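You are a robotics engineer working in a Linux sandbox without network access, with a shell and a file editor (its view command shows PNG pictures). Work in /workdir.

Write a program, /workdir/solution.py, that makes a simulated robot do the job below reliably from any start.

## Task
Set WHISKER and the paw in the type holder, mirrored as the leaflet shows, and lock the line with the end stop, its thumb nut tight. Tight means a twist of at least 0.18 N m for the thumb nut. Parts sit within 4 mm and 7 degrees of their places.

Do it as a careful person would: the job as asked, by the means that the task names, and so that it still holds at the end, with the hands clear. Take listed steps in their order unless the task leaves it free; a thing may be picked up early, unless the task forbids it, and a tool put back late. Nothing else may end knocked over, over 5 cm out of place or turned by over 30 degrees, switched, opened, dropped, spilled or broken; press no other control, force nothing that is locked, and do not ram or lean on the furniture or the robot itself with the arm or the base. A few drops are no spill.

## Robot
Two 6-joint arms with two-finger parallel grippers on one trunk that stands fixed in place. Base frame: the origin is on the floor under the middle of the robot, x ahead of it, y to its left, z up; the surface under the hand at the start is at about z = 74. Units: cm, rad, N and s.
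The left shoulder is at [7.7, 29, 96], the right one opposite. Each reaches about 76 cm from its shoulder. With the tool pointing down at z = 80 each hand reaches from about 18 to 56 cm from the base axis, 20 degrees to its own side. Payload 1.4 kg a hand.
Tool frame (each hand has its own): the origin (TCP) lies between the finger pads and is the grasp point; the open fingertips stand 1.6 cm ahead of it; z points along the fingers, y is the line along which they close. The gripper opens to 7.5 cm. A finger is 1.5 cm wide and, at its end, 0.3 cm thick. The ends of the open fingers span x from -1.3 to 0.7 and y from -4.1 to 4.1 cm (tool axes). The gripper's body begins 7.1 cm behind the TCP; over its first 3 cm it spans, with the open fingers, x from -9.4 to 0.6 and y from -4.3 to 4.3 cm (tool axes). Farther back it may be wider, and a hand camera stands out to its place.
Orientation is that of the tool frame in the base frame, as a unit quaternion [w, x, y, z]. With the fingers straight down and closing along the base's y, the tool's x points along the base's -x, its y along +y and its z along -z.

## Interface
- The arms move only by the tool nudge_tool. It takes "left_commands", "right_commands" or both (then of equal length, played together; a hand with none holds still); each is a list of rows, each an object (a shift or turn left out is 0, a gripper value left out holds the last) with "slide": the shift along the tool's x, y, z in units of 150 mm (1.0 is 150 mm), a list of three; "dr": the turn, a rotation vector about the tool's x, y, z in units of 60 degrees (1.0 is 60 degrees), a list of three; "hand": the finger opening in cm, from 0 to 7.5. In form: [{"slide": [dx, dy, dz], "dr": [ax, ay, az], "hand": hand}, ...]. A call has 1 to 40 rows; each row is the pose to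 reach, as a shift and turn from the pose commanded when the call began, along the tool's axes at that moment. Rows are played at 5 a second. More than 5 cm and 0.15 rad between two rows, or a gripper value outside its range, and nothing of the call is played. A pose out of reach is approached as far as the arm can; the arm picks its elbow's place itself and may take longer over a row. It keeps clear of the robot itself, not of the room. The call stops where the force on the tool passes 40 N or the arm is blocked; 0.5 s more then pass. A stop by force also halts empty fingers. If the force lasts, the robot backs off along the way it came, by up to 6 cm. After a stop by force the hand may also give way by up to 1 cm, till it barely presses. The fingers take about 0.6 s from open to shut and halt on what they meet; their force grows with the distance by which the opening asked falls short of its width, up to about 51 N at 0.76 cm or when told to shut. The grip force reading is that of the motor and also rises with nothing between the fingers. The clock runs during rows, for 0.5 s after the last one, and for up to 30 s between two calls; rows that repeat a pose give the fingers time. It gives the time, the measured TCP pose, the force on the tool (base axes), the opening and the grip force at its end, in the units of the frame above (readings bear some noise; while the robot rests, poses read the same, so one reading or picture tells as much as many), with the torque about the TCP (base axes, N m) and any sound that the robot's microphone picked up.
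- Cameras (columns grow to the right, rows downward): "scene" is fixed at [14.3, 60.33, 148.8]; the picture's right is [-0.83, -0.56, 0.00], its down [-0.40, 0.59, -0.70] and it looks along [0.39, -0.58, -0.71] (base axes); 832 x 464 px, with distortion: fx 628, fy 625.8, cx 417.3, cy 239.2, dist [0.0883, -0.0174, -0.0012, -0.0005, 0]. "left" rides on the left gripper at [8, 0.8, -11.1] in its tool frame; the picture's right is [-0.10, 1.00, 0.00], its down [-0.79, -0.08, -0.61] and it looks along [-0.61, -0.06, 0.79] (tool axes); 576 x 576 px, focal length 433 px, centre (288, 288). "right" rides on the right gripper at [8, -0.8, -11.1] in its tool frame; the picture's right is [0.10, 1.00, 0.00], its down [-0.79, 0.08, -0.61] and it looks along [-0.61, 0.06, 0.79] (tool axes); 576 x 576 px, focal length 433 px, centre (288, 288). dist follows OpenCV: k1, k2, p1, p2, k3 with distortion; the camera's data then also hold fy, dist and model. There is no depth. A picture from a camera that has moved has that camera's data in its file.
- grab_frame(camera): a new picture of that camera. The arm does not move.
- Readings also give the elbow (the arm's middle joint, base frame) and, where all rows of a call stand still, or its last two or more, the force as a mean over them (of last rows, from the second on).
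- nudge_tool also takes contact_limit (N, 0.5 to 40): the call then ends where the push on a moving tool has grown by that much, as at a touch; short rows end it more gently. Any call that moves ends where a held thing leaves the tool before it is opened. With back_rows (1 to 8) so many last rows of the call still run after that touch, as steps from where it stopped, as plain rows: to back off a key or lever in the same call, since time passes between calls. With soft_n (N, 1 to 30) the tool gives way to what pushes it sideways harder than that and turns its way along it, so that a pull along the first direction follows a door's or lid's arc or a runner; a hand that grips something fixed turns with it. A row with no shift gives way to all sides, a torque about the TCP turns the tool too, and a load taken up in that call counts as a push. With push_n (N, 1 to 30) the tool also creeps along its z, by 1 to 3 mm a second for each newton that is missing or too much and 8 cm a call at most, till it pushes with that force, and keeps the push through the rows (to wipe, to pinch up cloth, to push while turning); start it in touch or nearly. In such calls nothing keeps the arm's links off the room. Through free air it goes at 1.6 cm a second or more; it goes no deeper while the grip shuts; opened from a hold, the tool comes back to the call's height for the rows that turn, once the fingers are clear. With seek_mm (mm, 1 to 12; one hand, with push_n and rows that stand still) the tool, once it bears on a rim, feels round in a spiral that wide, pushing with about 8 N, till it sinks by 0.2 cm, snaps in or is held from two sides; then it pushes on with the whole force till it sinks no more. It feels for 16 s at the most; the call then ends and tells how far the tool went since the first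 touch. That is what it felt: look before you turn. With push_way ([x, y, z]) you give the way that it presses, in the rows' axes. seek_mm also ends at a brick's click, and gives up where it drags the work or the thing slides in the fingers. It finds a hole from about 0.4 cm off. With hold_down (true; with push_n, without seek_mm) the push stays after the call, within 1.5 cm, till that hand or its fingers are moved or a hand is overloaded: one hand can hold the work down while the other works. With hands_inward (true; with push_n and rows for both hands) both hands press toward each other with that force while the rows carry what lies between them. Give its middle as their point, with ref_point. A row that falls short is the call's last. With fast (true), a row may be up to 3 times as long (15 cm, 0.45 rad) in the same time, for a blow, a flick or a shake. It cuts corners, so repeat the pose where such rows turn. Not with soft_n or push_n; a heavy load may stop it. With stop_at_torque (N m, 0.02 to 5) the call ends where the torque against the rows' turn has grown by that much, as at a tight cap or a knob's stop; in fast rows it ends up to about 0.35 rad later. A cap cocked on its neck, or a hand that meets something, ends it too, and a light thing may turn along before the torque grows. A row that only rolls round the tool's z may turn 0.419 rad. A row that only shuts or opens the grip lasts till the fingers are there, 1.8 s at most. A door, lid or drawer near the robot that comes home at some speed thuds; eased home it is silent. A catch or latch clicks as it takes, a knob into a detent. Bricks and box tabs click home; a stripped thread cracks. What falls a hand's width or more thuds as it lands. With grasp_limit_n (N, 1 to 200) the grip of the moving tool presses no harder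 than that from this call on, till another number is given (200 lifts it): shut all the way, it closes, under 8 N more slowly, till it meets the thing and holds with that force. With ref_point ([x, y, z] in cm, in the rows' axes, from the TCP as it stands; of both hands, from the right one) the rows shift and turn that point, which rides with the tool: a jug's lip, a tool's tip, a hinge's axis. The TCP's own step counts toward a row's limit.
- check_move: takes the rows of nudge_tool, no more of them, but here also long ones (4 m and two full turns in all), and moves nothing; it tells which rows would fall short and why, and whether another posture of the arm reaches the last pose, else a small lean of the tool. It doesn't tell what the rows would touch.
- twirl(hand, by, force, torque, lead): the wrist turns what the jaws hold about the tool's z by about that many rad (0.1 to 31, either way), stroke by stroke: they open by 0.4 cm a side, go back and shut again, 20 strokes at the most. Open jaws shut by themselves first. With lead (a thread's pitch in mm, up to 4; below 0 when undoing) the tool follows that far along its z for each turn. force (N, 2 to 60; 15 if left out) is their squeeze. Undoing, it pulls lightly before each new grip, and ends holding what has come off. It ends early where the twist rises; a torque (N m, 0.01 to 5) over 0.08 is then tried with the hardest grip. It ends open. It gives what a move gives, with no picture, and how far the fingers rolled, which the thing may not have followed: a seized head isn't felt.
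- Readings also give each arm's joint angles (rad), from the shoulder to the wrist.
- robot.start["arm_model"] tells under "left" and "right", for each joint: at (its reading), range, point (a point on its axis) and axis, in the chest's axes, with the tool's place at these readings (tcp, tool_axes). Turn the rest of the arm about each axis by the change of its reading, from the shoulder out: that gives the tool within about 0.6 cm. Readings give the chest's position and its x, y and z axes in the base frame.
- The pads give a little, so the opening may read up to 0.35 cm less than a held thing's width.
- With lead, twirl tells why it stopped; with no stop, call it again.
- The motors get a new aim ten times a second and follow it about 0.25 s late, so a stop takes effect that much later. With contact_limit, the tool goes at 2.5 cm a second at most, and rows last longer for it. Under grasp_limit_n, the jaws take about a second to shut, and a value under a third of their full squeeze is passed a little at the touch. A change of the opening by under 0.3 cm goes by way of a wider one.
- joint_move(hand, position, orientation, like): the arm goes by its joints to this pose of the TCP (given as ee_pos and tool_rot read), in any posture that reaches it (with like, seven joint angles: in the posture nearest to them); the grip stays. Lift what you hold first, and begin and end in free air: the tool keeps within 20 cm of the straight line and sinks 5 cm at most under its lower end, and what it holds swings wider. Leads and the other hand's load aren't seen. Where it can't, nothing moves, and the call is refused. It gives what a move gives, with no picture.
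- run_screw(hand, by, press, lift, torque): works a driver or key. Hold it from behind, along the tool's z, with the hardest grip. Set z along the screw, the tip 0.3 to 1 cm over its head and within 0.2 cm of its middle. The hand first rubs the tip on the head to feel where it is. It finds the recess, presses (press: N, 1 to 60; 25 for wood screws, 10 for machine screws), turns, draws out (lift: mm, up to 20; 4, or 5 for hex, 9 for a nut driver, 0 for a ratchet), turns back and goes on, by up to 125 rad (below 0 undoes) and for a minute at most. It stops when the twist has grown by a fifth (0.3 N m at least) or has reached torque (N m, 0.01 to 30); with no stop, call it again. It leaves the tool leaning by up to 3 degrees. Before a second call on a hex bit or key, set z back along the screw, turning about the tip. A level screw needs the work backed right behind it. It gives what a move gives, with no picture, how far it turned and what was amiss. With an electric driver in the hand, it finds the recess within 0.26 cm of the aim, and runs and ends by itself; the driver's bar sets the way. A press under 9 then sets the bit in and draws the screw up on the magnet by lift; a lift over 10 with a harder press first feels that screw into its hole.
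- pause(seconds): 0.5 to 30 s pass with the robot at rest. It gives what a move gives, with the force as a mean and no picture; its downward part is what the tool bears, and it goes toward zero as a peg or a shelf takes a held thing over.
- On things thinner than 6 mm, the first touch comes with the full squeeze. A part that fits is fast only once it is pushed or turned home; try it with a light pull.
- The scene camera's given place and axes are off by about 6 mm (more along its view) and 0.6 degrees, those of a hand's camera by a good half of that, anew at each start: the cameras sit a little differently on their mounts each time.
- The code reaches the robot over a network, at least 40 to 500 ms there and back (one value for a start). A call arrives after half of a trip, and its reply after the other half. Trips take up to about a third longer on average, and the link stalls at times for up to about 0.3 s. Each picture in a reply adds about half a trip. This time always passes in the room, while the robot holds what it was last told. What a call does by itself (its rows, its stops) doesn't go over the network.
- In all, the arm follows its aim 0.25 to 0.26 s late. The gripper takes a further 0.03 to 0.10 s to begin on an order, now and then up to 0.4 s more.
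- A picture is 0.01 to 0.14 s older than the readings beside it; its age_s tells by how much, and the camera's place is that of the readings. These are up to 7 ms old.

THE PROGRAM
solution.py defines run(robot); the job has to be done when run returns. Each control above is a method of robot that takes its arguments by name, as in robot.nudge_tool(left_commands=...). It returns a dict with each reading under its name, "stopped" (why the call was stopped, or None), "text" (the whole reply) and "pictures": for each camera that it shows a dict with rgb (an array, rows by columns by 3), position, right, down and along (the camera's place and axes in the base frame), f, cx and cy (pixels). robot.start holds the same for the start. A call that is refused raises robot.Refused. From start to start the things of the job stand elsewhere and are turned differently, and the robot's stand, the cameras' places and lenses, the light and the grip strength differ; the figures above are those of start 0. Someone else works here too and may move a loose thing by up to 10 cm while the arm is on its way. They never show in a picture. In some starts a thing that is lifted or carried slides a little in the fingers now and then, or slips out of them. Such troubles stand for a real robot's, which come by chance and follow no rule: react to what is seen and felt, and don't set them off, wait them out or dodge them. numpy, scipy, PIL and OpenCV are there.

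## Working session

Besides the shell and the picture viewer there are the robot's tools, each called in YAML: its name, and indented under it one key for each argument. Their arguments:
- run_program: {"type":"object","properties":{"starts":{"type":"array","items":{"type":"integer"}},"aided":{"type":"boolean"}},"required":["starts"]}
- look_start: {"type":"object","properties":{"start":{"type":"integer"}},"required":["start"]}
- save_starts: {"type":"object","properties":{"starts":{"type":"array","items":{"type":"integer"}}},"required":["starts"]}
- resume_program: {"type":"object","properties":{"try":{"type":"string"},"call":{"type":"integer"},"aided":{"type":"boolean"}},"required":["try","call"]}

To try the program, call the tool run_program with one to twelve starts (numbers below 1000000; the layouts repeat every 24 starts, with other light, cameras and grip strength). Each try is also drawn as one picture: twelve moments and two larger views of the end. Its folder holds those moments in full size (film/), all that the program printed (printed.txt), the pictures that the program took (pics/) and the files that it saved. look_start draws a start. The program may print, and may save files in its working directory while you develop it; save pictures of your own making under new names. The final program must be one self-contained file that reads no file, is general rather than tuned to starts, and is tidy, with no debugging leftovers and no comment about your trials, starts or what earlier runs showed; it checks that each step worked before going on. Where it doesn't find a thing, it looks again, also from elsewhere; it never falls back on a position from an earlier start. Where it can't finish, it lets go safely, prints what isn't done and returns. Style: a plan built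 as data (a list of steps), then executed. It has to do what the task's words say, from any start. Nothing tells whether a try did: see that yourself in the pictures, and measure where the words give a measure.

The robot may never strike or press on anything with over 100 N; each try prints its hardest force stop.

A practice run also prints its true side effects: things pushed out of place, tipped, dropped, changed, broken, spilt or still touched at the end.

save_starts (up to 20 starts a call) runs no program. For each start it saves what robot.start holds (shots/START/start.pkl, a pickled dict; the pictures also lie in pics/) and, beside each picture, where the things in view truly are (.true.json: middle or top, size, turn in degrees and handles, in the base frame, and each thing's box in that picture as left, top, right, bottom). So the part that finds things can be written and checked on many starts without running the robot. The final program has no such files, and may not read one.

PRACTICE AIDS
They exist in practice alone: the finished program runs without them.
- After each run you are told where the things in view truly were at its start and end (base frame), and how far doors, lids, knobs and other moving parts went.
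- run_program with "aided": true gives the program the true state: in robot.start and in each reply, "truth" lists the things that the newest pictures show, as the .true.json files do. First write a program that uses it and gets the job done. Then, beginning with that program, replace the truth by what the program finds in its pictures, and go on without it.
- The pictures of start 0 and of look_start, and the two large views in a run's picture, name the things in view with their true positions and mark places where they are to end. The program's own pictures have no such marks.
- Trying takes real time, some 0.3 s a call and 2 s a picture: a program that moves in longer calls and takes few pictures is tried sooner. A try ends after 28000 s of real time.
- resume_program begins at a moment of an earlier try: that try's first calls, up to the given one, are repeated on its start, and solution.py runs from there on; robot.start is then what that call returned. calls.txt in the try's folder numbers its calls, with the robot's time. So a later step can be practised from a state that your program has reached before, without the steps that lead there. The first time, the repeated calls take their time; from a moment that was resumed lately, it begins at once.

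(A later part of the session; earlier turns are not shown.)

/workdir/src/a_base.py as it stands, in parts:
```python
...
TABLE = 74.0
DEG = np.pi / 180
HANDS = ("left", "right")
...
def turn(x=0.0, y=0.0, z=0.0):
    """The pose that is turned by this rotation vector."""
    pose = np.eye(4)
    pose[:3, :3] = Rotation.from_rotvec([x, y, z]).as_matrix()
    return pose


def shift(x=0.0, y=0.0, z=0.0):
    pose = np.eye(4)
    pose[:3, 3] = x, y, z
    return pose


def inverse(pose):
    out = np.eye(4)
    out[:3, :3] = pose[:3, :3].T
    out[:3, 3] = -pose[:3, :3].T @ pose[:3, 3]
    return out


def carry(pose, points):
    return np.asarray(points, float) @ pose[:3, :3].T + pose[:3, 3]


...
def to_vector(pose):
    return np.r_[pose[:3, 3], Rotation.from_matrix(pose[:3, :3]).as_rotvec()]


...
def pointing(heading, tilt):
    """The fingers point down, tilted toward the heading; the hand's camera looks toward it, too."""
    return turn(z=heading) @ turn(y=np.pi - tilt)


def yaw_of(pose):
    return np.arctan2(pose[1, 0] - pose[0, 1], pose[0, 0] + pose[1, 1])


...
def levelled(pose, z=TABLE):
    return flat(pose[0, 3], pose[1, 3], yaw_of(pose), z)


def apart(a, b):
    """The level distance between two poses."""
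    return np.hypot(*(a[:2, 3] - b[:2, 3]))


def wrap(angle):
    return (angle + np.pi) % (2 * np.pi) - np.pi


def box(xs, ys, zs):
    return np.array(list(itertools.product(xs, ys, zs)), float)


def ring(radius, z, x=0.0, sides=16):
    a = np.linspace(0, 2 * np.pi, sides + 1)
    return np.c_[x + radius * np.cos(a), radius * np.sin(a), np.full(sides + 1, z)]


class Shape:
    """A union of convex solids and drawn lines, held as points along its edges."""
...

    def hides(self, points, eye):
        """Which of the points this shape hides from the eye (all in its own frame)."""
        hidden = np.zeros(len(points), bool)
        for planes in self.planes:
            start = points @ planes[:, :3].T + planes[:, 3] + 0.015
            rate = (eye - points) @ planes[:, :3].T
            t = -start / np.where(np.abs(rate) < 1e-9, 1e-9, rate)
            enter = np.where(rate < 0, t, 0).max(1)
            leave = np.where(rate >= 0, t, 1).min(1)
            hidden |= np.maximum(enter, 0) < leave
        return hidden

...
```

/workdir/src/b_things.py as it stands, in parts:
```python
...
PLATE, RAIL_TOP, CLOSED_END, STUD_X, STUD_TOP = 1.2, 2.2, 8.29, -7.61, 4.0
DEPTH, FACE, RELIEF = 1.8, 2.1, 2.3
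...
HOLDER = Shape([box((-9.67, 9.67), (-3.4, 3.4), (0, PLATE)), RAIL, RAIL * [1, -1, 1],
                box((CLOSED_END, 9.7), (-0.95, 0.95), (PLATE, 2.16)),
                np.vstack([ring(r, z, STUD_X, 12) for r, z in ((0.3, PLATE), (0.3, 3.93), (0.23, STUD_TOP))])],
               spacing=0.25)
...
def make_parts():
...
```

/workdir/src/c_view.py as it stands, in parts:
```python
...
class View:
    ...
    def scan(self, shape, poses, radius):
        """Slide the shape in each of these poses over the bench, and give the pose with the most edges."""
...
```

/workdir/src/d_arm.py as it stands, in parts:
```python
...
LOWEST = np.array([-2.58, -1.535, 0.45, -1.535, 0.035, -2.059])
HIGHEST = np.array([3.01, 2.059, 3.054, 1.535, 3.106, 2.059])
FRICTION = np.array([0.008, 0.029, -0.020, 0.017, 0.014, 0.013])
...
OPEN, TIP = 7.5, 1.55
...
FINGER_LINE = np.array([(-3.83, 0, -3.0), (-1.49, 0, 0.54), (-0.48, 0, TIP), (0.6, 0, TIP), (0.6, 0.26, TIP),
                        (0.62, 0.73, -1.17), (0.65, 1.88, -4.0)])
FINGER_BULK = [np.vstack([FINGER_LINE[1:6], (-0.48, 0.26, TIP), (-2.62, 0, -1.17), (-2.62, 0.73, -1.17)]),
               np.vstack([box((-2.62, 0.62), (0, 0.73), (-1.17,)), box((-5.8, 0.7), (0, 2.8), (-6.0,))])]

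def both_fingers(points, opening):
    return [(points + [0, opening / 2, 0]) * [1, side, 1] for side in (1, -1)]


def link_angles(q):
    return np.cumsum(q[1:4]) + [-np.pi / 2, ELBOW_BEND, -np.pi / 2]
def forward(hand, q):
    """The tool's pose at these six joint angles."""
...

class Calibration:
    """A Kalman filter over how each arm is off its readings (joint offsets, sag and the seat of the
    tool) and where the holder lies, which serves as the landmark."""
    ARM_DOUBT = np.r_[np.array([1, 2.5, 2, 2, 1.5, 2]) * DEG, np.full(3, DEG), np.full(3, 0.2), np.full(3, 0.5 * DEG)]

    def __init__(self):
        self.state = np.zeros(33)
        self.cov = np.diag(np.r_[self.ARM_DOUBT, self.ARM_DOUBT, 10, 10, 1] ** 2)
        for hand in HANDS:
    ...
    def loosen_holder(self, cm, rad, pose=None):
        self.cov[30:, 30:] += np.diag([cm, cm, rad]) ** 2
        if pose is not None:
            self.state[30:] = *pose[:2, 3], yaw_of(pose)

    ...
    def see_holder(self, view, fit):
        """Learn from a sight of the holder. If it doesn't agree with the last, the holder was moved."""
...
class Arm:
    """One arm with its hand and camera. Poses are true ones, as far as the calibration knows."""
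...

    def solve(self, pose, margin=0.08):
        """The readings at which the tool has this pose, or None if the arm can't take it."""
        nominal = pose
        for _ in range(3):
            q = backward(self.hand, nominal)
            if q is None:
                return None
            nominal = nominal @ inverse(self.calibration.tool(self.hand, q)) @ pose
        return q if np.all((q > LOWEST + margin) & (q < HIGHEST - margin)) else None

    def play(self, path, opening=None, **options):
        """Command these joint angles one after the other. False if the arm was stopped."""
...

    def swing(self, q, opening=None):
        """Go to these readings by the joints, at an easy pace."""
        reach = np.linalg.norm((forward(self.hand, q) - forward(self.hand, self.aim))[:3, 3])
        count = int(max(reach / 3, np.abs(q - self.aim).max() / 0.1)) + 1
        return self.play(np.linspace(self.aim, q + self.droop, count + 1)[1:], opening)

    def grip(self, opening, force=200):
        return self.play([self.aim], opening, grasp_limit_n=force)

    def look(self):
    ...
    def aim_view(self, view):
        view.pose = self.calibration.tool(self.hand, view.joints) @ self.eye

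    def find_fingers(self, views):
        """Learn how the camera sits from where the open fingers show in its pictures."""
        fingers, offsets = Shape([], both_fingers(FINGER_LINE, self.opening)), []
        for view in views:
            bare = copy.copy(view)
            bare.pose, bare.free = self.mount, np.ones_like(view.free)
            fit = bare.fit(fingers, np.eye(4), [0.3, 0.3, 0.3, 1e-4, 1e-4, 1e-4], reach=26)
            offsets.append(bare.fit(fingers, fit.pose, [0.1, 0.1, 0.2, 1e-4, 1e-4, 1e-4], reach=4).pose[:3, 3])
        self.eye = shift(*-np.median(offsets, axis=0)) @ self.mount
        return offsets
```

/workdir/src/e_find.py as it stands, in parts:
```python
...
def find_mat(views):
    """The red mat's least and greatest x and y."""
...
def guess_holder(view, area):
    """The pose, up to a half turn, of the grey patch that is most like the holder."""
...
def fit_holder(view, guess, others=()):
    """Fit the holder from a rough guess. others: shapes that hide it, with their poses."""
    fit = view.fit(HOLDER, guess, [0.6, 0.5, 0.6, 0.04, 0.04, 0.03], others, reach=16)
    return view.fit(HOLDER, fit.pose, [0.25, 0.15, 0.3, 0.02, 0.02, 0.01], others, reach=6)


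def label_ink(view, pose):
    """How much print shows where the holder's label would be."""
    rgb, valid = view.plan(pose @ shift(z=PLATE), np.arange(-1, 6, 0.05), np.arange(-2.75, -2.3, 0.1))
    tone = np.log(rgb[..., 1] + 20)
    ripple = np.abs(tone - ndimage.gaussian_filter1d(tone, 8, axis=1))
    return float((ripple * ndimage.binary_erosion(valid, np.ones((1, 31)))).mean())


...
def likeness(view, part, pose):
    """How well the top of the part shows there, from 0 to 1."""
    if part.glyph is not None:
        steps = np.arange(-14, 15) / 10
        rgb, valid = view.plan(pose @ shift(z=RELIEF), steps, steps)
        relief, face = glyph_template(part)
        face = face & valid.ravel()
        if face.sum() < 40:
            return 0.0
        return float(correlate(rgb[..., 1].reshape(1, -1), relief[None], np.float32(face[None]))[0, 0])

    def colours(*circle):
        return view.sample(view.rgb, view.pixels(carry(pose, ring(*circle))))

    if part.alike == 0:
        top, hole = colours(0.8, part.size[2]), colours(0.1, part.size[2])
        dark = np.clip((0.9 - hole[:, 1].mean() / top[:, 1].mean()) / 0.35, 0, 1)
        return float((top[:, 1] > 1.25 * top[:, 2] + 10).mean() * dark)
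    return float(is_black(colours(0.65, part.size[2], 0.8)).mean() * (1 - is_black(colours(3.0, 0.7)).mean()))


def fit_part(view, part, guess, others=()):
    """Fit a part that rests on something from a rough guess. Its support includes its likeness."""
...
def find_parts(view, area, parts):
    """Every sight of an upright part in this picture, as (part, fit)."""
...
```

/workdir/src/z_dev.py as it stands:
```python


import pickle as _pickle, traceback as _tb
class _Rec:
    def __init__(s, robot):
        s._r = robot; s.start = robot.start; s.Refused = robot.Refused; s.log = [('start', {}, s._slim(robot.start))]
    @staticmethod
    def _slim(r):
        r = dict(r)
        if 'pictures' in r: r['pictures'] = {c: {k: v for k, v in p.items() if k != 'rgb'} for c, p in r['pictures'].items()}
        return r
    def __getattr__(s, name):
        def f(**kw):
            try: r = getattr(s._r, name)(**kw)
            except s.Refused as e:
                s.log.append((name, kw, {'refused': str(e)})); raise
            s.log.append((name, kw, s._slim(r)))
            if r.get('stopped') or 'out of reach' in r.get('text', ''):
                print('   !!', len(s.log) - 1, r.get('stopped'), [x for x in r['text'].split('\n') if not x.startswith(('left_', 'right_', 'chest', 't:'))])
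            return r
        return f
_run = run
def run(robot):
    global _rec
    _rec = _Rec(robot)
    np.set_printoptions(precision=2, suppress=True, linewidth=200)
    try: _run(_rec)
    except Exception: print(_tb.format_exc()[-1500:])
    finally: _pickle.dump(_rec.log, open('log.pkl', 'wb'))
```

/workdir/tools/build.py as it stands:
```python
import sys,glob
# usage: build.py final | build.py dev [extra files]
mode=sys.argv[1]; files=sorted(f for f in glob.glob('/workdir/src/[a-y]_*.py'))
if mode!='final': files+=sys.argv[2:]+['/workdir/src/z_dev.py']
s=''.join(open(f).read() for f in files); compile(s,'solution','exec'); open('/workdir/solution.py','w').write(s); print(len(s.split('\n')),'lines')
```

```bash
cd /workdir && python3 - <<'E'
s=open('src/e_find.py').read()
s=s.replace("hole[:, 1].mean() / top[:, 1].mean())","hole[:, 1].mean() / (top[:, 1].mean() + 1))")
open('src/e_find.py','w').write(s)
s=open('src/a_base.py').read()
s=s.replace('''    def hides(self, points, eye):''','''    def distance(self, points):
        """About how far the nearest of these points is from the shape (all in its own frame)."""
        return min((points @ planes[:, :3].T + planes[:, 3]).max(1).min() for planes in self.planes)

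    def hides(self, points, eye):''')
open('src/a_base.py','w').write(s)
s=open('src/d_arm.py').read()
s=s.replace('''

def both_fingers(points, opening):
    return [(points + [0, opening / 2, 0]) * [1, side, 1] for side in (1, -1)]
''','''FINGER_POINTS = Shape(FINGER_BULK, spacing=0.4).points
BODY_POINTS = np.vstack([Shape([box((-9.4, 0.6), (-4.5, 4.5), (-12, -7))], spacing=2).points,
                         *[ring(np.sqrt(2.4 ** 2 - z ** 2), z - 12, 8.7, 8) for z in (-2.3, -1.3, 0, 1.3, 2.3)]])


def both_fingers(points, opening):
    return [(points + [0, opening / 2, 0]) * [1, side, 1] for side in (1, -1)]
''')
a=s.index("    def swing(self"); b=s.index("    def grip(self")
s=s[:a]+'''    def line(self, q):
        """Steps at an easy pace from the last command to these readings."""
        reach = np.linalg.norm((forward(self.hand, q) - forward(self.hand, self.aim))[:3, 3])
        count = int(max(reach / 2.5, np.abs(q - self.aim).max() / 0.1)) + 1
        return np.linspace(self.aim, q + self.droop, count + 1)[1:]

    def move(self, pose, opening=None):
        """A short plain move. Friction leaves the tool up to a centimetre behind."""
        return self.play(self.line(self.reach(pose)), opening)

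    def ease(self, pose, opening=None, pace=0.4, free=True):
        """A short exact move: the commands tremble, so that the joints don't stick. pace: cm a row.
        In free air, what the joints still miss is remembered and made up for from then on."""
        q = self.reach(pose)
        count = int(np.linalg.norm((pose - self.pose)[:3, 3]) / pace) + 1
        path = np.vstack([np.linspace(self.aim, q + self.droop, count + 1)[1:], np.tile(q + self.droop, (9, 1))])
        strength = np.r_[np.full(count, 1.4), np.linspace(1.4, 0.7, 8), 0] * (-1) ** np.arange(len(path))
        done = self.play(path + np.outer(strength, FRICTION), opening)
        if done and free:
            self.droop = np.clip(self.droop + q - self.joints, -0.04, 0.04)
        return done

    def reach(self, pose):
        q = self.solve(pose, 0.02)
        if q is None:
            raise Setback(f"the {self.hand} arm can't reach a pose")
        return q

'''+s[b:]
s=s.replace('''class Calibration:''','''class Setback(Exception):
    """A step didn't work as meant; it may be tried again."""


class Calibration:''')
s=s.replace("        return offsets\n","")
open('src/d_arm.py','w').write(s)
E
cat > src/f_bench.py <<'E'


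# ---------------------------------------------------------------------------------- the bench

LEAFLET_GAP, LEAFLET_LEAN = 5.0, 25 * DEG
HOVER = 6.0


class Bench:
    """What is known of the work place, and the moves and looks that keep it up to date."""

    def __init__(self, robot):
        self.calibration = Calibration()
        self.arms = [Arm(robot, hand, self.calibration) for hand in HANDS]
        self.parts = make_parts()
        self.fitted = {}
        self.mat = None
        self.active = None

    @property
    def holder(self):
        return self.calibration.holder

    @property
    def area(self):
        return self.mat + [-5, 5.5, -8, 8]

    def line(self, holder=None, but=None):
        """The shapes and poses of the parts that are in the holder."""
        holder = self.holder if holder is None else holder
        return [(part.shape, holder @ place) for part, place in self.fitted.items() if part is not but]

    def loose(self, but=None):
        return [(part.shape, part.pose) for part in self.parts.values()
                if part.pose is not None and part is not but and part not in self.fitted]

    def before_leaflet(self, points):
        """How far these points stay in front of the leaflet that leans back behind the mat."""
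        foot = (58.0 if self.mat is None else self.mat[1]) + LEAFLET_GAP
        return np.min(foot + (points[:, 2] - TABLE) * np.tan(LEAFLET_LEAN) - points[:, 0])

    def room(self, pose, opening, things):
        """The least distance of the hand in this pose from the things, the bench and the leaflet."""
        fingers = carry(pose, np.vstack(both_fingers(FINGER_POINTS, opening)))
        body = carry(pose, BODY_POINTS)
        least = min(self.before_leaflet(fingers), self.before_leaflet(body) - 1, body[:, 2].min() - TABLE - 1)
        for points, margin in ((fingers, 0), (body, 0.8)):
            points = points[points[:, 2] < TABLE + STUD_TOP + 1.5]
            for shape, place in things if len(points) else ():
                least = min(least, shape.distance(carry(inverse(place), points)) - margin)
        return least

    def travel(self, arm, pose, opening=None):
        """Bring the hand to this pose over all that stands on the bench, with the other one out of the way."""
        if self.active is not arm:
            self.park(self.arms[1 - self.arms.index(arm)])
            self.active = arm
        self.fly(arm, pose, opening)

    def fly(self, arm, pose, opening=None):
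        floor = min(pose[2, 3], TABLE + HOVER + 2.8)
        if arm.pose[2, 3] < floor - 1.5 and apart(arm.pose, pose) > 2:
            self.rise(arm, floor - arm.pose[2, 3])
        path = arm.line(arm.reach(pose))
        for i, q in enumerate(path[:-1]):
            tool = self.calibration.tool(arm.hand, q - arm.droop)
            points = carry(tool, np.vstack([BODY_POINTS, *both_fingers(FINGER_LINE, OPEN)]))
            back, up = max(0, 1.5 - self.before_leaflet(points)), max(0, floor - tool[2, 3])
            safer = arm.solve(shift(-back, 0, up) @ tool, 0.02)
            path[i] = q if safer is None else safer + arm.droop
        if not arm.play(path, opening):
            raise Setback(f"the {arm.hand} arm was stopped on its way")

    def rise(self, arm, height):
        for back in (0, 1, 2, 4):
            pose = shift(-back, 0, height) @ arm.pose
            if arm.solve(pose, 0.02) is not None:
                return arm.move(pose)
        return False

    def park(self, arm):
        pose = shift(22, 40 * arm.side, 98) @ pointing(0.5 * arm.side, 0)
        if apart(arm.pose, pose) > 4:
            self.fly(arm, pose)

    def outlook(self, arm, point, distance, heading=None):
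        """A pose from which the arm's camera has this point well in view, or None."""
        if heading is None:
            heading = arm.bearing(point)
        for farther, tilt in itertools.product((0, 6, 12, 20), (0, 15, 30, 42)):
            spot = carry(arm.eye, np.array([0, -0.34, 0.94]) * (distance + farther))
            pose = shift(*point) @ pointing(heading, tilt * DEG) @ shift(*-spot)
            if pose[2, 3] > TABLE + HOVER + 2 and arm.solve(pose, 0.15) is not None and self.room(pose, OPEN, []) > 2:
                return pose
        return None

    def gaze(self, arm, point, distance, heading=None):
        pose = self.outlook(arm, point, distance, heading)
        if pose is None:
            return None
        self.travel(arm, pose, OPEN)
        return arm.look()

    def nearest_arm(self, point):
        return min(self.arms, key=lambda arm: np.hypot(*(point - arm.shoulder)[:2]))

    def spot_holder(self, view, others=()):
        """The holder's fit in this picture, wherever it lies, or None. The calibration learns from it."""
        others = [*others, *self.line()]
        fit = fit_holder(view, self.holder, others)
        if fit.support < 0.68:
            guess = guess_holder(view, self.area)
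            if abs(wrap(yaw_of(guess) - yaw_of(self.holder))) > np.pi / 2:
                guess = guess @ turn(z=np.pi)
            rival = fit_holder(view, guess, others[:len(others) - len(self.fitted)] + self.line(guess))
            if rival.support > fit.support + 0.08 and rival.shown > 0.35:
                fit = rival
        seen = inverse(view.pose) @ fit.pose
        if fit.support < 0.56 or fit.shown < 0.15 or not self.calibration.see_holder(view, fit):
            return None
        view.arm.aim_view(view)
        fit.pose = view.pose @ seen
        return fit

    def get_to_know(self):
        """Look the bench over, find the mat and the holder, and calibrate both arms on the holder."""
        views = []
        for arm, y in zip(self.arms[::-1], (-6, 28)):
            own = [self.gaze(arm, (x, y, TABLE), 36, 0) for x in (32, 48, 63)]
            arm.find_fingers(own)
            views += own
        self.mat = find_mat(views)
        if self.mat is None:
            raise Setback("the mat wasn't found")
        sights = [(view, fit_holder(view, guess_holder(view, self.mat))) for view in views]
        view, fit = max(sights, key=lambda sight: sight[1].support * min(sight[1].shown, 0.7))
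        if fit.support < 0.56:
            raise Setback("the holder wasn't found")
        self.calibration.loosen_holder(10, 1, fit.pose)
        sights = [(view, self.spot_holder(view))]
        for arm in self.arms:
            for heading, distance in ((-60, 25), (0, 30), (60, 25)):
                middle = carry(self.holder, HOLDER.middle)
                view = self.gaze(arm, middle, distance, arm.bearing(middle) + heading * DEG)
                if view is not None:
                    sights.append((view, self.spot_holder(view)))
                    views.append(view)
        vote = 0
        for view, fit in sights:
            if fit is not None:
                other = fit_holder(view, fit.pose @ turn(z=np.pi))
                vote += fit.support - other.support + 2 * (label_ink(view, fit.pose) - label_ink(view, other.pose))
        if vote < 0:
            self.calibration.state[-1] += np.pi
        for view in views:
            view.arm.aim_view(view)
        self.mat = find_mat(views)
        self.take_stock(views)
        print('vote',round(vote,2),'mat',self.mat,'missing',[n for n,p in self.parts.items() if p.pose is None])

    def take_stock(self, views):
        """Note each loose part where it was seen best."""
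        best = {}
        for view in views:
            for part, fit in find_parts(view, self.area, self.parts):
                merit = fit.support - 0.01 * np.linalg.norm(fit.pose[:3, 3] - view.pose[:3, 3])
                if part not in self.fitted and merit > best.get(part, -1):
                    best[part], part.pose = merit, levelled(fit.pose)
E
cat > src/g_hands.py <<'E'


# ---------------------------------------------------------------------------------- handling

@dataclass
class Grasp:
    """A way to hold a part: the tool's pose in the part's frame, the width held, and how awkward it is."""
    arm: Arm
    pose: np.ndarray
    width: float
    cost: float


def finger_span(pose, top):
    """How far along x a pad in this pose reaches at the least and the most below that height."""
    points = carry(pose, FINGER_POINTS[np.abs(FINGER_POINTS[:, 1]) < 1e-6])
    xs = points[points[:, 2] < top, 0]
    return xs.min(), xs.max()


def grasps(arms, part, headings):
    """The grasps from above with the camera looking along these headings in the part's frame."""
    tips = {"end stop": 0.75, "thumb nut": 0.45}.get(part.name, 1.15)
    for heading, tilt in itertools.product(headings, (0, 15, 30, 42, -15)):
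        across = part.alike != 0 and abs(np.sin(heading)) > 0.5
        length, width = part.size[1::-1] if across else part.size[:2]
        pose = pointing(0, tilt * DEG)
        pose = shift(z=tips - carry(pose, FINGER_LINE)[:, 2].min()) @ pose
        offset = -np.mean(finger_span(pose, tips + 0.65))
        if part.glyph is not None and not across:
            low, high = finger_span(pose, RELIEF)
            offset = min(offset, length / 2 - high) if np.cos(heading) > 0 else max(offset, -length / 2 - low)
        if np.abs(carry(pose, FINGER_LINE[2:4])[:, 0].mean() + offset) > length / 2 - 0.15:
            continue
        for arm in arms:
            yield Grasp(arm, turn(z=heading) @ shift(offset) @ pose, width, (tilt / 20) ** 2 + 0.3 * (tilt < 0))


class Hands:
    """Picks parts up and puts them down."""

    def __init__(self, bench):
        self.bench = bench

    def effort(self, grasp, pose, things, spare):
        """How awkward the grasp is on a part in this pose, with the fingers opened by spare; inf if it won't do."""
        tool = pose @ grasp.pose
        low, high = (grasp.arm.solve(shift(z=z) @ tool, 0.09) for z in (0, TABLE + HOVER - pose[2, 3]))
        if low is None or high is None or self.bench.room(tool, grasp.width + spare, things) < 0.15:
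            return np.inf
        tight = np.maximum(0.35 - np.minimum(high - LOWEST, HIGHEST - high), 0).sum()
        return grasp.cost + 3 * tight + 0.15 * abs(low[5])

    def loose_effort(self, grasp, part, pose):
        bench = self.bench
        return self.effort(grasp, pose, [*bench.loose(part), (HOLDER, bench.holder), *bench.line()], 1.2)

    def find_near(self, arm, part, radius):
        """Take a picture and find the part near where it is thought to be."""
        view = arm.look()
        yaws = [0] if part.alike == 0 or radius < 1 else np.arange(-15, 16, 5) * DEG
        guess = view.scan(part.shape, [part.pose @ turn(z=yaw) for yaw in yaws], radius)
        flips = [0, np.pi] if part.alike == 1 else [0]
        fit = max((fit_part(view, part, guess @ turn(z=yaw)) for yaw in flips), key=lambda fit: fit.support)
        d=to_vector(inverse(part.pose)@fit.pose); print('  near',part.name,'%.2f %.2f'%(fit.support,fit.shown),d[:3],d[3:]/DEG)
        if fit.support < 0.6 or fit.shown < 0.4:
            part.pose = None
            self.bench.take_stock([view])
            raise Setback(f"the {part.name} isn't where it was")
        part.pose = levelled(fit.pose, fit.pose[2, 3])

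    def pick(self, part, grasp):
        """Take the part and lift it. Gives its pose in the tool's frame."""
        arm, bench = grasp.arm, self.bench
        bench.travel(arm, shift(z=HOVER) @ levelled(part.pose) @ grasp.pose, OPEN)
        planned = part.pose
        self.find_near(arm, part, 2.0)
        if abs(wrap(yaw_of(part.pose) - yaw_of(planned))) > 0.5:
            raise Setback(f"the {part.name} faces another way")
        arm.ease(shift(z=1.9) @ part.pose @ grasp.pose, grasp.width + 2.4, pace=1.0)
        self.find_near(arm, part, 0.5)
        arm.ease(part.pose @ grasp.pose, grasp.width + 1.2)
        held = inverse(arm.pose) @ part.pose
        arm.grip(0, 20)
        d=to_vector(grasp.pose@held); print('  grip',arm.opening,d[:3],d[3:]/DEG)
        if abs(arm.opening - grasp.width + 0.1) > 0.35:
            raise Setback(f"the fingers missed the {part.name}")
        arm.ease(shift(z=1.5) @ arm.pose, pace=0.6)
        bench.rise(arm, HOVER - 1.5)
        return self.check_hold(arm.look(), part, inverse(grasp.pose))

    def check_hold(self, view, part, held):
        """The pose of the part between the fingers, as the picture shows it."""
        tool = view.pose @ inverse(view.arm.eye)
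        across = np.abs(held[1, :3])
        spread = np.r_[0.25 - 0.2 * across, (0.008 + 0.04 * across)]
        fit = view.fit(part.shape, tool @ held, spread, reach=14)
        d=to_vector(inverse(tool@held)@fit.pose); print('  hold %.2f %.2f'%(fit.support,fit.shown),d[:3],d[3:]/DEG)
        if fit.support < 0.5:
            raise Setback(f"the {part.name} isn't in the hand as it should be")
        return inverse(tool) @ fit.pose

    def sight_holder(self, arm, part, held):
        """Take a picture, and give the poses of the holder and of the part in the hand."""
        view = arm.look()
        held = self.check_hold(view, part, held)
        before=self.bench.holder
        fit = self.bench.spot_holder(view, [(part.shape, view.pose @ inverse(arm.eye) @ held)])
        if fit is None:
            raise Setback("the holder isn't where it was")
        d=to_vector(inverse(before)@fit.pose); e=to_vector(inverse(part.place)@inverse(fit.pose)@view.pose@inverse(arm.eye)@held)
        print('  holder %.2f %.2f'%(fit.support,fit.shown),d[:3],d[3:]/DEG,'sd',np.sqrt(np.diag(fit.cov))[:3],'part at',e[:3],e[3:]/DEG)
        return fit.pose, held

    def insert(self, part, arm, held):
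        bench = self.bench
        gap = 0.6 if part.glyph is not None else 0.0
        holder = bench.holder

        def tool(height, back=gap):
            return holder @ shift(-back, 0, height) @ part.place @ inverse(held)

        bench.travel(arm, tool(HOVER - PLATE))
        holder, held = self.sight_holder(arm, part, held)
        above = RAIL_TOP - PLATE + 0.35 if gap else STUD_TOP - part.place[2, 3] + 0.3
        for height in (above + 1.4, above, above):
            arm.ease(tool(height), pace=0.8)
            holder, held = self.sight_holder(arm, part, held)
        if part.alike == 0:
            return holder, held
        arm.ease(tool(0.1 if gap else 0.4), pace=0.2, free=False)
        holder, held = self.sight_holder(arm, part, held)
        if gap:
            arm.ease(tool(0.05, -0.08), pace=0.15, free=False)
            holder, held = self.sight_holder(arm, part, held)
        arm.grip(arm.opening + 1.0)
        arm.ease(shift(z=1.8) @ arm.pose, pace=0.6)
        arm.move(shift(z=3.5) @ arm.pose, OPEN)
        bench.calibration.loosen_holder(0.2, 0.02)
        bench.fitted[part] = part.place
        view = arm.look()
        fit = bench.spot_holder(view)
        own = fit_part(view, part, fit.pose @ part.place, [(HOLDER, fit.pose), *bench.line(fit.pose, part)])
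        e=to_vector(inverse(fit.pose@part.place)@own.pose); print('  SET',part.name,'%.2f %.2f'%(own.support,fit.support),e[:3],e[3:]/DEG)
E
python3 - <<'E'
s=open('/workdir/src/d_arm.py').read()
s=s.replace('''    def solve(self, pose, margin=0.08):''','''    def bearing(self, point):
        return np.arctan2(*(point - self.shoulder)[1::-1])

    def solve(self, pose, margin=0.08):''')
open('/workdir/src/d_arm.py','w').write(s)
E
cat > exp/first.py <<'E'

def direct(hands,part):
    bench=hands.bench; out=[]
    for g in grasps(bench.arms,part,(0,np.pi) if part.alike else np.arange(12)*30*DEG):
        goal=bench.holder@part.place
        for k in range(max(part.alike,1) if part.alike else 12):
            src=part.pose@turn(z=k*(np.pi if part.alike else 30*DEG))
            c=hands.loose_effort(g,part,src)
            if c<np.inf: c+=hands.effort(g,goal@shift(-0.6 if part.glyph is not None else 0),[*bench.loose(part)],1.0)
            if c<np.inf: out.append((c,g,src))
    return min(out,key=lambda o:o[0]) if out else None
def run(robot):
    bench=Bench(robot); hands=Hands(bench); bench.get_to_know()
    for name in ('W','H','I','end stop'):
        part=bench.parts[name]; o=direct(hands,part)
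        if o is None: print(name,'no direct way'); continue
        c,g,part.pose=o; print(name,g.arm.hand,'cost %.1f'%c,'tilt %.0f'%(np.arccos(-g.pose[2,2])/DEG),'side',np.sign(g.pose[0,0]))
        held=hands.pick(part,g); hands.insert(part,g.arm,held)
E
python3 tools/build.py dev exp/first.py
```

```text
1154 lines
```

run_program:
  starts: [27]
  aided: true

```text
start 27: the program ran to its end; ended at 245 s after 105 calls; force stops 0; side effects: none; picture: runs/009_start27/film.png
truly, at the start (base frame, cm): type holder middle [42.6, 3.1, 76.0], turned -136.0 degrees; brass w type middle [36.1, 18.4, 75.1], turned -100.0 degrees; brass h type middle [32.2, 21.6, 75.1], turned -84.0 degrees; brass i type middle [54.4, 2.5, 75.1], turned -155.0 degrees; brass s type middle [50.9, -12.8, 75.1], turned -14.0 degrees; brass k type middle [47.7, 20.6, 75.1], turned 51.0 degrees; brass e type middle [30.4, -4.2, 75.1], turned -119.0 degrees; brass r type middle [36.2, -18.1, 75.1], turned 11.0 degrees; brass paw type middle [26.9, 1.2, 75.1], turned 78.0 degrees; end stop middle [44.4, -19.6, 74.7], turned -47.0 degrees; thumb nut middle [36.7, -11.2, 74.8], turned 30.0 degrees; collar middle [30.3, -27.8, 74.8], turned 110.0 degrees; purse middle [38.1, -27.8, 74.9], turned -86.0 degrees; key case middle [45.4, -27.8, 74.9], turned -95.0 degrees; black leather ring middle [39.8, 34.0, 74.6], turned -90.0 degrees; steel pommel middle [47.3, 33.5, 74.6], turned -90.0 degrees
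truly, at the end (base frame, cm): type holder middle [42.6, 3.1, 76.0], turned -136.0 degrees; brass w type middle [37.4, -1.9, 76.3], turned -136.0 degrees; brass h type middle [38.8, -0.5, 76.3], turned 44.0 degrees; brass i type middle [40.0, 0.5, 76.3], turned -135.0 degrees; brass s type middle [50.9, -12.8, 75.1], turned -14.0 degrees; brass k type middle [47.7, 20.6, 75.1], turned 51.0 degrees; brass e type middle [30.4, -4.2, 75.1], turned -119.0 degrees; brass r type middle [36.2, -18.1, 75.1], turned 11.0 degrees; brass paw type middle [26.9, 1.2, 75.1], turned 78.0 degrees; end stop middle [44.4, -19.6, 74.7], turned -47.0 degrees; thumb nut middle [36.7, -11.2, 74.8], turned 30.0 degrees; purse middle [38.1, -27.8, 74.9], turned -86.0 degrees; key case middle [45.4, -27.8, 74.9], turned -95.0 degrees; red leather ring middle [39.8, 40.5, 74.6], turned -90.0 degrees; collar middle [30.3, -27.8, 74.8], turned 110.0 degrees; black leather ring middle [39.8, 34.0, 74.6], turned -90.0 degrees
truly, parts that move: order box wall top turns from 90 (shut) to 0 (open) degrees: -0 at the start, -0 to -0 on the way, -0 at the end; order box front wall turns from 90 (shut) to 0 (open) degrees: -0 at the start, -0 to -0 on the way, -0 at the end; order box inner wall turns from 90 (shut) to 0 (open) degrees: -0 at the start, -0 to -0 on the way, -0 at the end; order box right front ear turns from 90 (shut) to 0 (open) degrees: -0 at the start, -0 to -0 on the way, -0 at the end
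0.85 0.63 [-0.24 -0.13  0.03] [-0.72  0.01  0.09] sd [0.02 0.01 0.06] part at [-0.48  0.24  5.99] [ 2.28  0.43 -0.14]
  hold 0.96 0.60 [ 0.02 -0.01  0.03] [-0.07 -0.1   0.01]
  holder 0.86 0.50 [-0.32 -0.06  0.1 ] [-0.26  0.41  0.25] sd [0.02 0.01 0.07] part at [-0.27  0.08  3.73] [ 0.   -0.46 -0.02]
  hold 0.95 0.60 [ 0.01 -0.    0.01] [-0.07 -0.03 -0.  ]
  holder 0.81 0.45 [-0.25 -0.03  0.11] [-0.14  0.53  0.22] sd [0.02 0.01 0.08] part at [-0.45  0.45  1.73] [ 0.86 -0.44  0.21]
  hold 0.93 0.60 [-0.5   0.02 -0.44] [-0.04  4.78  0.03]
  holder 0.80 0.40 [-0.18 -0.04  0.1 ] [-0.15  0.65  0.11] sd [0.02 0.01 0.08] part at [-0.95  0.17  0.7 ] [-0.04  4.2   0.21]
  hold 0.87 0.60 [0.12 0.   0.1 ] [ 0.04 -1.43  0.02]
  holder 0.82 0.36 [-0.13 -0.02  0.08] [-0.29  0.26  0.05] sd [0.02 0.02 0.09] part at [-0.71 -0.02  0.21] [ 0.18 -0.19  0.17]
  hold 0.89 0.60 [-0.1   0.   -0.09] [-0.02  1.    0.02]
  holder 0.79 0.36 [0.07 0.02 0.11] [-0.11  0.44 -0.13] sd [0.02 0.02 0.08] part at [-0.65 -0.02 -0.08] [-0.12  1.12 -0.01]
  SET H 0.95 0.86 [-0.27  0.   -0.14] [ 0.55 -0.18  0.12]
I right cost 4.5 tilt 30 side 1.0
  near I 0.83 1.00 [-0.7   0.39  0.41] [ 0.11 -0.25 -0.54]
  near I 0.77 1.00 [ 0.08 -0.02  0.23] [-0.12 -0.47 -0.47]
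  grip 1.73 [ 0.02 -0.   -0.26] [ 0.08 -0.05 -0.25]
  hold 0.91 0.69 [ 0.09 -0.01 -0.1 ] [ 0.03 -0.83  0.01]
  hold 0.92 0.69 [0.03 0.01 0.02] [0.1  0.19 0.02]
  holder 0.78 0.60 [-0.03 -0.19  0.24] [ 0.16 -0.08  0.15] sd [0.03 0.01 0.03] part at [0.49 0.79 2.69] [-0.3  -2.46 -2.24]
  hold 0.95 0.69 [0.04 0.01 0.02] [ 0.06 -0.08  0.02]
  holder 0.81 0.55 [-0.01 -0.06  0.1 ] [ 0.09 -0.23  0.03] sd [0.03 0.01 0.02] part at [-0.02  0.38  2.51] [-0.05 -0.57 -1.33]
  hold 0.85 0.68 [0.08 0.   0.03] [ 0.05 -0.95 -0.01]
  holder 0.81 0.55 [-0.03  0.03  0.1 ] [ 0.03 -0.14 -0.1 ] sd [0.02 0.01 0.02] part at [-0.38 -0.18  1.31] [ 0.24 -1.2  -0.04]
  hold 0.77 0.69 [-0.39 -0.03 -0.05] [-0.12  4.79 -0.03]
  holder 0.79 0.57 [-0.02  0.18  0.08] [ 0.09 -0.18 -0.35] sd [0.02 0.01 0.02] part at [-0.88 -0.26  0.93] [0.07 4.52 0.52]
  hold 0.73 0.69 [-0.14 -0.   -0.07] [0.03 0.4  0.02]
  holder 0.83 0.56 [-0.05  0.11  0.12] [ 0.08 -0.07 -0.18] sd [0.02 0.01 0.02] part at [-0.85  0.    0.16] [0.12 1.02 0.25]
  hold 0.73 0.69 [0.08 0.01 0.04] [-0.03 -0.15 -0.01]
  holder 0.82 0.57 [-0.    0.1   0.09] [ 0.04 -0.12 -0.15] sd [0.02 0.01 0.02] part at [-0.64  0.   -0.02] [0.05 1.18 0.29]
  SET I 0.82 0.89 [0.01 0.03 0.03] [0.03 0.18 0.46]
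end stop no direct way
```

```bash
cd /workdir && ls && ls src exp tools && wc -l src/*.py && cat src/a_base.py src/b_things.py
```

```text
exp
pics
runs
shots
solution.py
src
start0
tools
view
exp:
first.py
survey.py

src:
a_base.py
b_things.py
c_view.py
d_arm.py
e_find.py
f_bench.py
g_hands.py
z_dev.py

tools:
build.py
cached.py
calib0.py
dev.py
ffit.py
gfit.py
hfit.py
hfit2.py
kin.py
kin2.py
mkcache.py
mont.py
pfit.py
replay.py
summ.py
sv.py
t_cal.py
t_parts.py
  143 src/a_base.py
   72 src/b_things.py
  178 src/c_view.py
  244 src/d_arm.py
  157 src/e_find.py
  168 src/f_bench.py
  144 src/g_hands.py
   29 src/z_dev.py
 1135 total
"""Set a line of brass type in the type holder and lock it with the end stop and the thumb nut.

Units: cm, rad, N and s. Poses are 4 x 4 matrices. The frame of a thing lies in the middle of its
underside; in the holder and in a type, x points to the closed end and y to the top of the letters.
"""
import copy
import itertools
from dataclasses import dataclass
from functools import cached_property

import cv2
import numpy as np
from scipy import ndimage
from scipy.spatial import ConvexHull
from scipy.spatial.transform import Rotation

TABLE = 74.0
DEG = np.pi / 180
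HANDS = ("left", "right")


# ---------------------------------------------------------------------------------- geometry

def turn(x=0.0, y=0.0, z=0.0):
    """The pose that is turned by this rotation vector."""
    pose = np.eye(4)
    pose[:3, :3] = Rotation.from_rotvec([x, y, z]).as_matrix()
    return pose


def shift(x=0.0, y=0.0, z=0.0):
    pose = np.eye(4)
    pose[:3, 3] = x, y, z
    return pose


def inverse(pose):
    out = np.eye(4)
    out[:3, :3] = pose[:3, :3].T
    out[:3, 3] = -pose[:3, :3].T @ pose[:3, 3]
    return out


def carry(pose, points):
    return np.asarray(points, float) @ pose[:3, :3].T + pose[:3, 3]


def from_vector(v):
    return shift(*v[:3]) @ turn(*v[3:])


def to_vector(pose):
    return np.r_[pose[:3, 3], Rotation.from_matrix(pose[:3, :3]).as_rotvec()]


def flat(x, y, yaw, z=TABLE):
    return shift(x, y, z) @ turn(z=yaw)


def pointing(heading, tilt):
    """The fingers point down, tilted toward the heading; the hand's camera looks toward it, too."""
    return turn(z=heading) @ turn(y=np.pi - tilt)


def yaw_of(pose):
    return np.arctan2(pose[1, 0] - pose[0, 1], pose[0, 0] + pose[1, 1])


def lean_of(pose):
    return np.arccos(np.clip(pose[2, 2], -1, 1))


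def levelled(pose, z=TABLE):
    return flat(pose[0, 3], pose[1, 3], yaw_of(pose), z)


def apart(a, b):
    """The level distance between two poses."""
    return np.hypot(*(a[:2, 3] - b[:2, 3]))


def wrap(angle):
    return (angle + np.pi) % (2 * np.pi) - np.pi


def box(xs, ys, zs):
    return np.array(list(itertools.product(xs, ys, zs)), float)


def ring(radius, z, x=0.0, sides=16):
    a = np.linspace(0, 2 * np.pi, sides + 1)
    return np.c_[x + radius * np.cos(a), radius * np.sin(a), np.full(sides + 1, z)]


class Shape:
    """A union of convex solids and drawn lines, held as points along its edges."""

    def __init__(self, solids, lines=(), spacing=0.12):
        self.planes, self.corners = [], np.vstack([*solids, *lines])
        edges = []
        for points in solids:
            hull = ConvexHull(points)
            self.planes.append(np.unique(hull.equations.round(6), axis=0))
            normals = hull.equations[:, :3]
            for i, (face, others) in enumerate(zip(hull.simplices, hull.neighbors)):
                for k, j in enumerate(others):
                    if j > i and normals[i] @ normals[j] < 0.9999:
                        edges.append((*points[np.delete(face, k)], normals[i], normals[j]))
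        up = np.array([0.0, 0.0, 1.0])
        for line in lines:
            edges += [(a, b, up, -up) for a, b in zip(line, line[1:])]
        samples = []
        for a, b, n1, n2 in edges:
            length = np.linalg.norm(b - a)
            count = max(1, round(length / spacing))
            samples += [(a + (b - a) * (k + 0.5) / count, (b - a) / length, n1, n2) for k in range(count)]
        self.points, self.tangents, self.n1, self.n2 = map(np.array, zip(*samples))
        self.sharp = np.sum(self.n1 * self.n2, 1) < 0.82
        self.middle = (self.corners.min(0) + self.corners.max(0)) / 2

    def distance(self, points):
        """About how far the nearest of these points is from the shape (all in its own frame)."""
        return min((points @ planes[:, :3].T + planes[:, 3]).max(1).min() for planes in self.planes)

    def hides(self, points, eye):
        """Which of the points this shape hides from the eye (all in its own frame)."""
        hidden = np.zeros(len(points), bool)
        for planes in self.planes:
            start = points @ planes[:, :3].T + planes[:, 3] + 0.015
            rate = (eye - points) @ planes[:, :3].T
            t = -start / np.where(np.abs(rate) < 1e-9, 1e-9, rate)
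            enter = np.where(rate < 0, t, 0).max(1)
            leave = np.where(rate >= 0, t, 1).min(1)
            hidden |= np.maximum(enter, 0) < leave
        return hidden

    def seen_from(self, eye):
        """The indices of the edge points that show as an edge from there."""
        front1 = np.sum(self.n1 * (eye - self.points), 1) > 0
        front2 = np.sum(self.n2 * (eye - self.points), 1) > 0
        index = np.flatnonzero(np.where(self.sharp, front1 | front2, front1 ^ front2))
        return index[~self.hides(self.points[index], eye)]



# ---------------------------------------------------------------------------------- the things

PLATE, RAIL_TOP, CLOSED_END, STUD_X, STUD_TOP = 1.2, 2.2, 8.29, -7.61, 4.0
DEPTH, FACE, RELIEF = 1.8, 2.1, 2.3
RAIL = np.array([(x, y, z) for x in (-9.7, 9.7)
                 for y, z in ((0.95, PLATE), (1.72, PLATE), (1.72, RAIL_TOP), (1.1, RAIL_TOP), (0.95, 2.0))])
HOLDER = Shape([box((-9.67, 9.67), (-3.4, 3.4), (0, PLATE)), RAIL, RAIL * [1, -1, 1],
                box((CLOSED_END, 9.7), (-0.95, 0.95), (PLATE, 2.16)),
                np.vstack([ring(r, z, STUD_X, 12) for r, z in ((0.3, PLATE), (0.3, 3.93), (0.23, STUD_TOP))])],
               spacing=0.25)

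# Each type's width and the strokes of its mirrored face; a stroke of one point carries its radius.
H = 0.595
FACES = {
    "W": (2.2, [[(-0.83, H), (-0.42, -H), (0, 0.34), (0.42, -H), (0.83, H)]]),
    "H": (1.7, [[(-0.58, H), (-0.58, -H)], [(0.58, H), (0.58, -H)], [(-0.58, 0), (0.58, 0)]]),
    "I": (1.1, [[(-0.27, H), (0.27, H)], [(-0.27, -H), (0.27, -H)], [(0, H), (0, -H)]]),
    "S": (1.4, [[(-0.43, 0.39), (-0.23, H), (0.23, H), (0.43, 0.39), (0.43, 0.21), (0.23, 0.03),
                 (-0.23, -0.03), (-0.43, -0.21), (-0.43, -0.39), (-0.23, -H), (0.23, -H), (0.43, -0.39)]]),
    "K": (1.6, [[(0.53, H), (0.53, -H)], [(0.53, -0.15), (-0.49, H)], [(0.16, 0.11), (-0.53, -H)]]),
    "E": (1.3, [[(-0.38, H), (0.38, H), (0.38, -H), (-0.38, -H)], [(0.38, 0), (-0.23, 0)]]),
    "R": (1.5, [[(0.48, -H), (0.48, H), (-0.21, H), (-0.43, 0.43), (-0.43, 0.17), (-0.21, 0), (0.48, 0)],
                [(0, 0), (-0.48, -H)]]),
    "paw": (2.0, [(0, -0.32, 0.46), (0.255, 0.56, 0.23), (-0.255, 0.56, 0.23), (0.675, 0.17, 0.23),
                  (-0.675, 0.17, 0.23)]),
}


@dataclass(eq=False)
class Part:
    """A loose part. size is that of its body, place its pose in the holder, and alike the number of
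    turns about z in which it looks the same (0: any). pose is where it was last seen."""
    name: str
    size: np.ndarray
    shape: Shape
    place: np.ndarray
    alike: int = 1
    glyph: np.ndarray = None
    pose: np.ndarray = None


def glyph_picture(strokes):
    """The face's relief on a grid of 0.01 cm whose middle is at 200, 200."""
    picture = np.zeros((401, 401), np.uint8)
    for stroke in strokes:
        if isinstance(stroke, tuple):
            x, y, radius = (round(100 * v) for v in stroke)
            cv2.circle(picture, (200 + x, 200 + y), radius, 1, -1)
        else:
            cv2.polylines(picture, [np.rint(200 + 100 * np.array(stroke)).astype(np.int32)], False, 1, 28)
    return picture


def make_parts():
    parts, end = {}, CLOSED_END
    for name, (width, strokes) in FACES.items():
        glyph = glyph_picture(strokes)
        lines = []
        for contour in cv2.findContours(glyph, cv2.RETR_LIST, cv2.CHAIN_APPROX_NONE)[0]:
            line = (cv2.approxPolyDP(contour, 1.5, True)[:, 0] - 200) / 100
            lines.append(np.c_[np.vstack([line, line[0]]), np.full(len(line) + 1, RELIEF)])
        shape = Shape([box((-width / 2, width / 2), (-DEPTH / 2, DEPTH / 2), (0, FACE))], lines)
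        parts[name] = Part(name, np.array([width, DEPTH, FACE]), shape, shift(end - width / 2, 0, PLATE),
                           2 if name in "HIS" else 1, cv2.GaussianBlur(np.float32(glyph), (0, 0), 6))
        end -= width
    stop = Shape([box((-2.1, 2.1), (-DEPTH / 2, DEPTH / 2), (0, 1.4))], [ring(0.42, 1.4, -0.8)])
    parts["end stop"] = Part("end stop", np.array([4.2, DEPTH, 1.4]), stop, shift(STUD_X + 0.8, 0, PLATE))
    nut = Shape([np.vstack([ring(1.34, 0, sides=32), ring(1.34, 1.6, sides=32)])], [ring(0.32, 1.6)])
    parts["thumb nut"] = Part("thumb nut", np.array([2.7, 2.7, 1.6]), nut, shift(STUD_X, 0, PLATE + 1.4), 0)
    return parts
```

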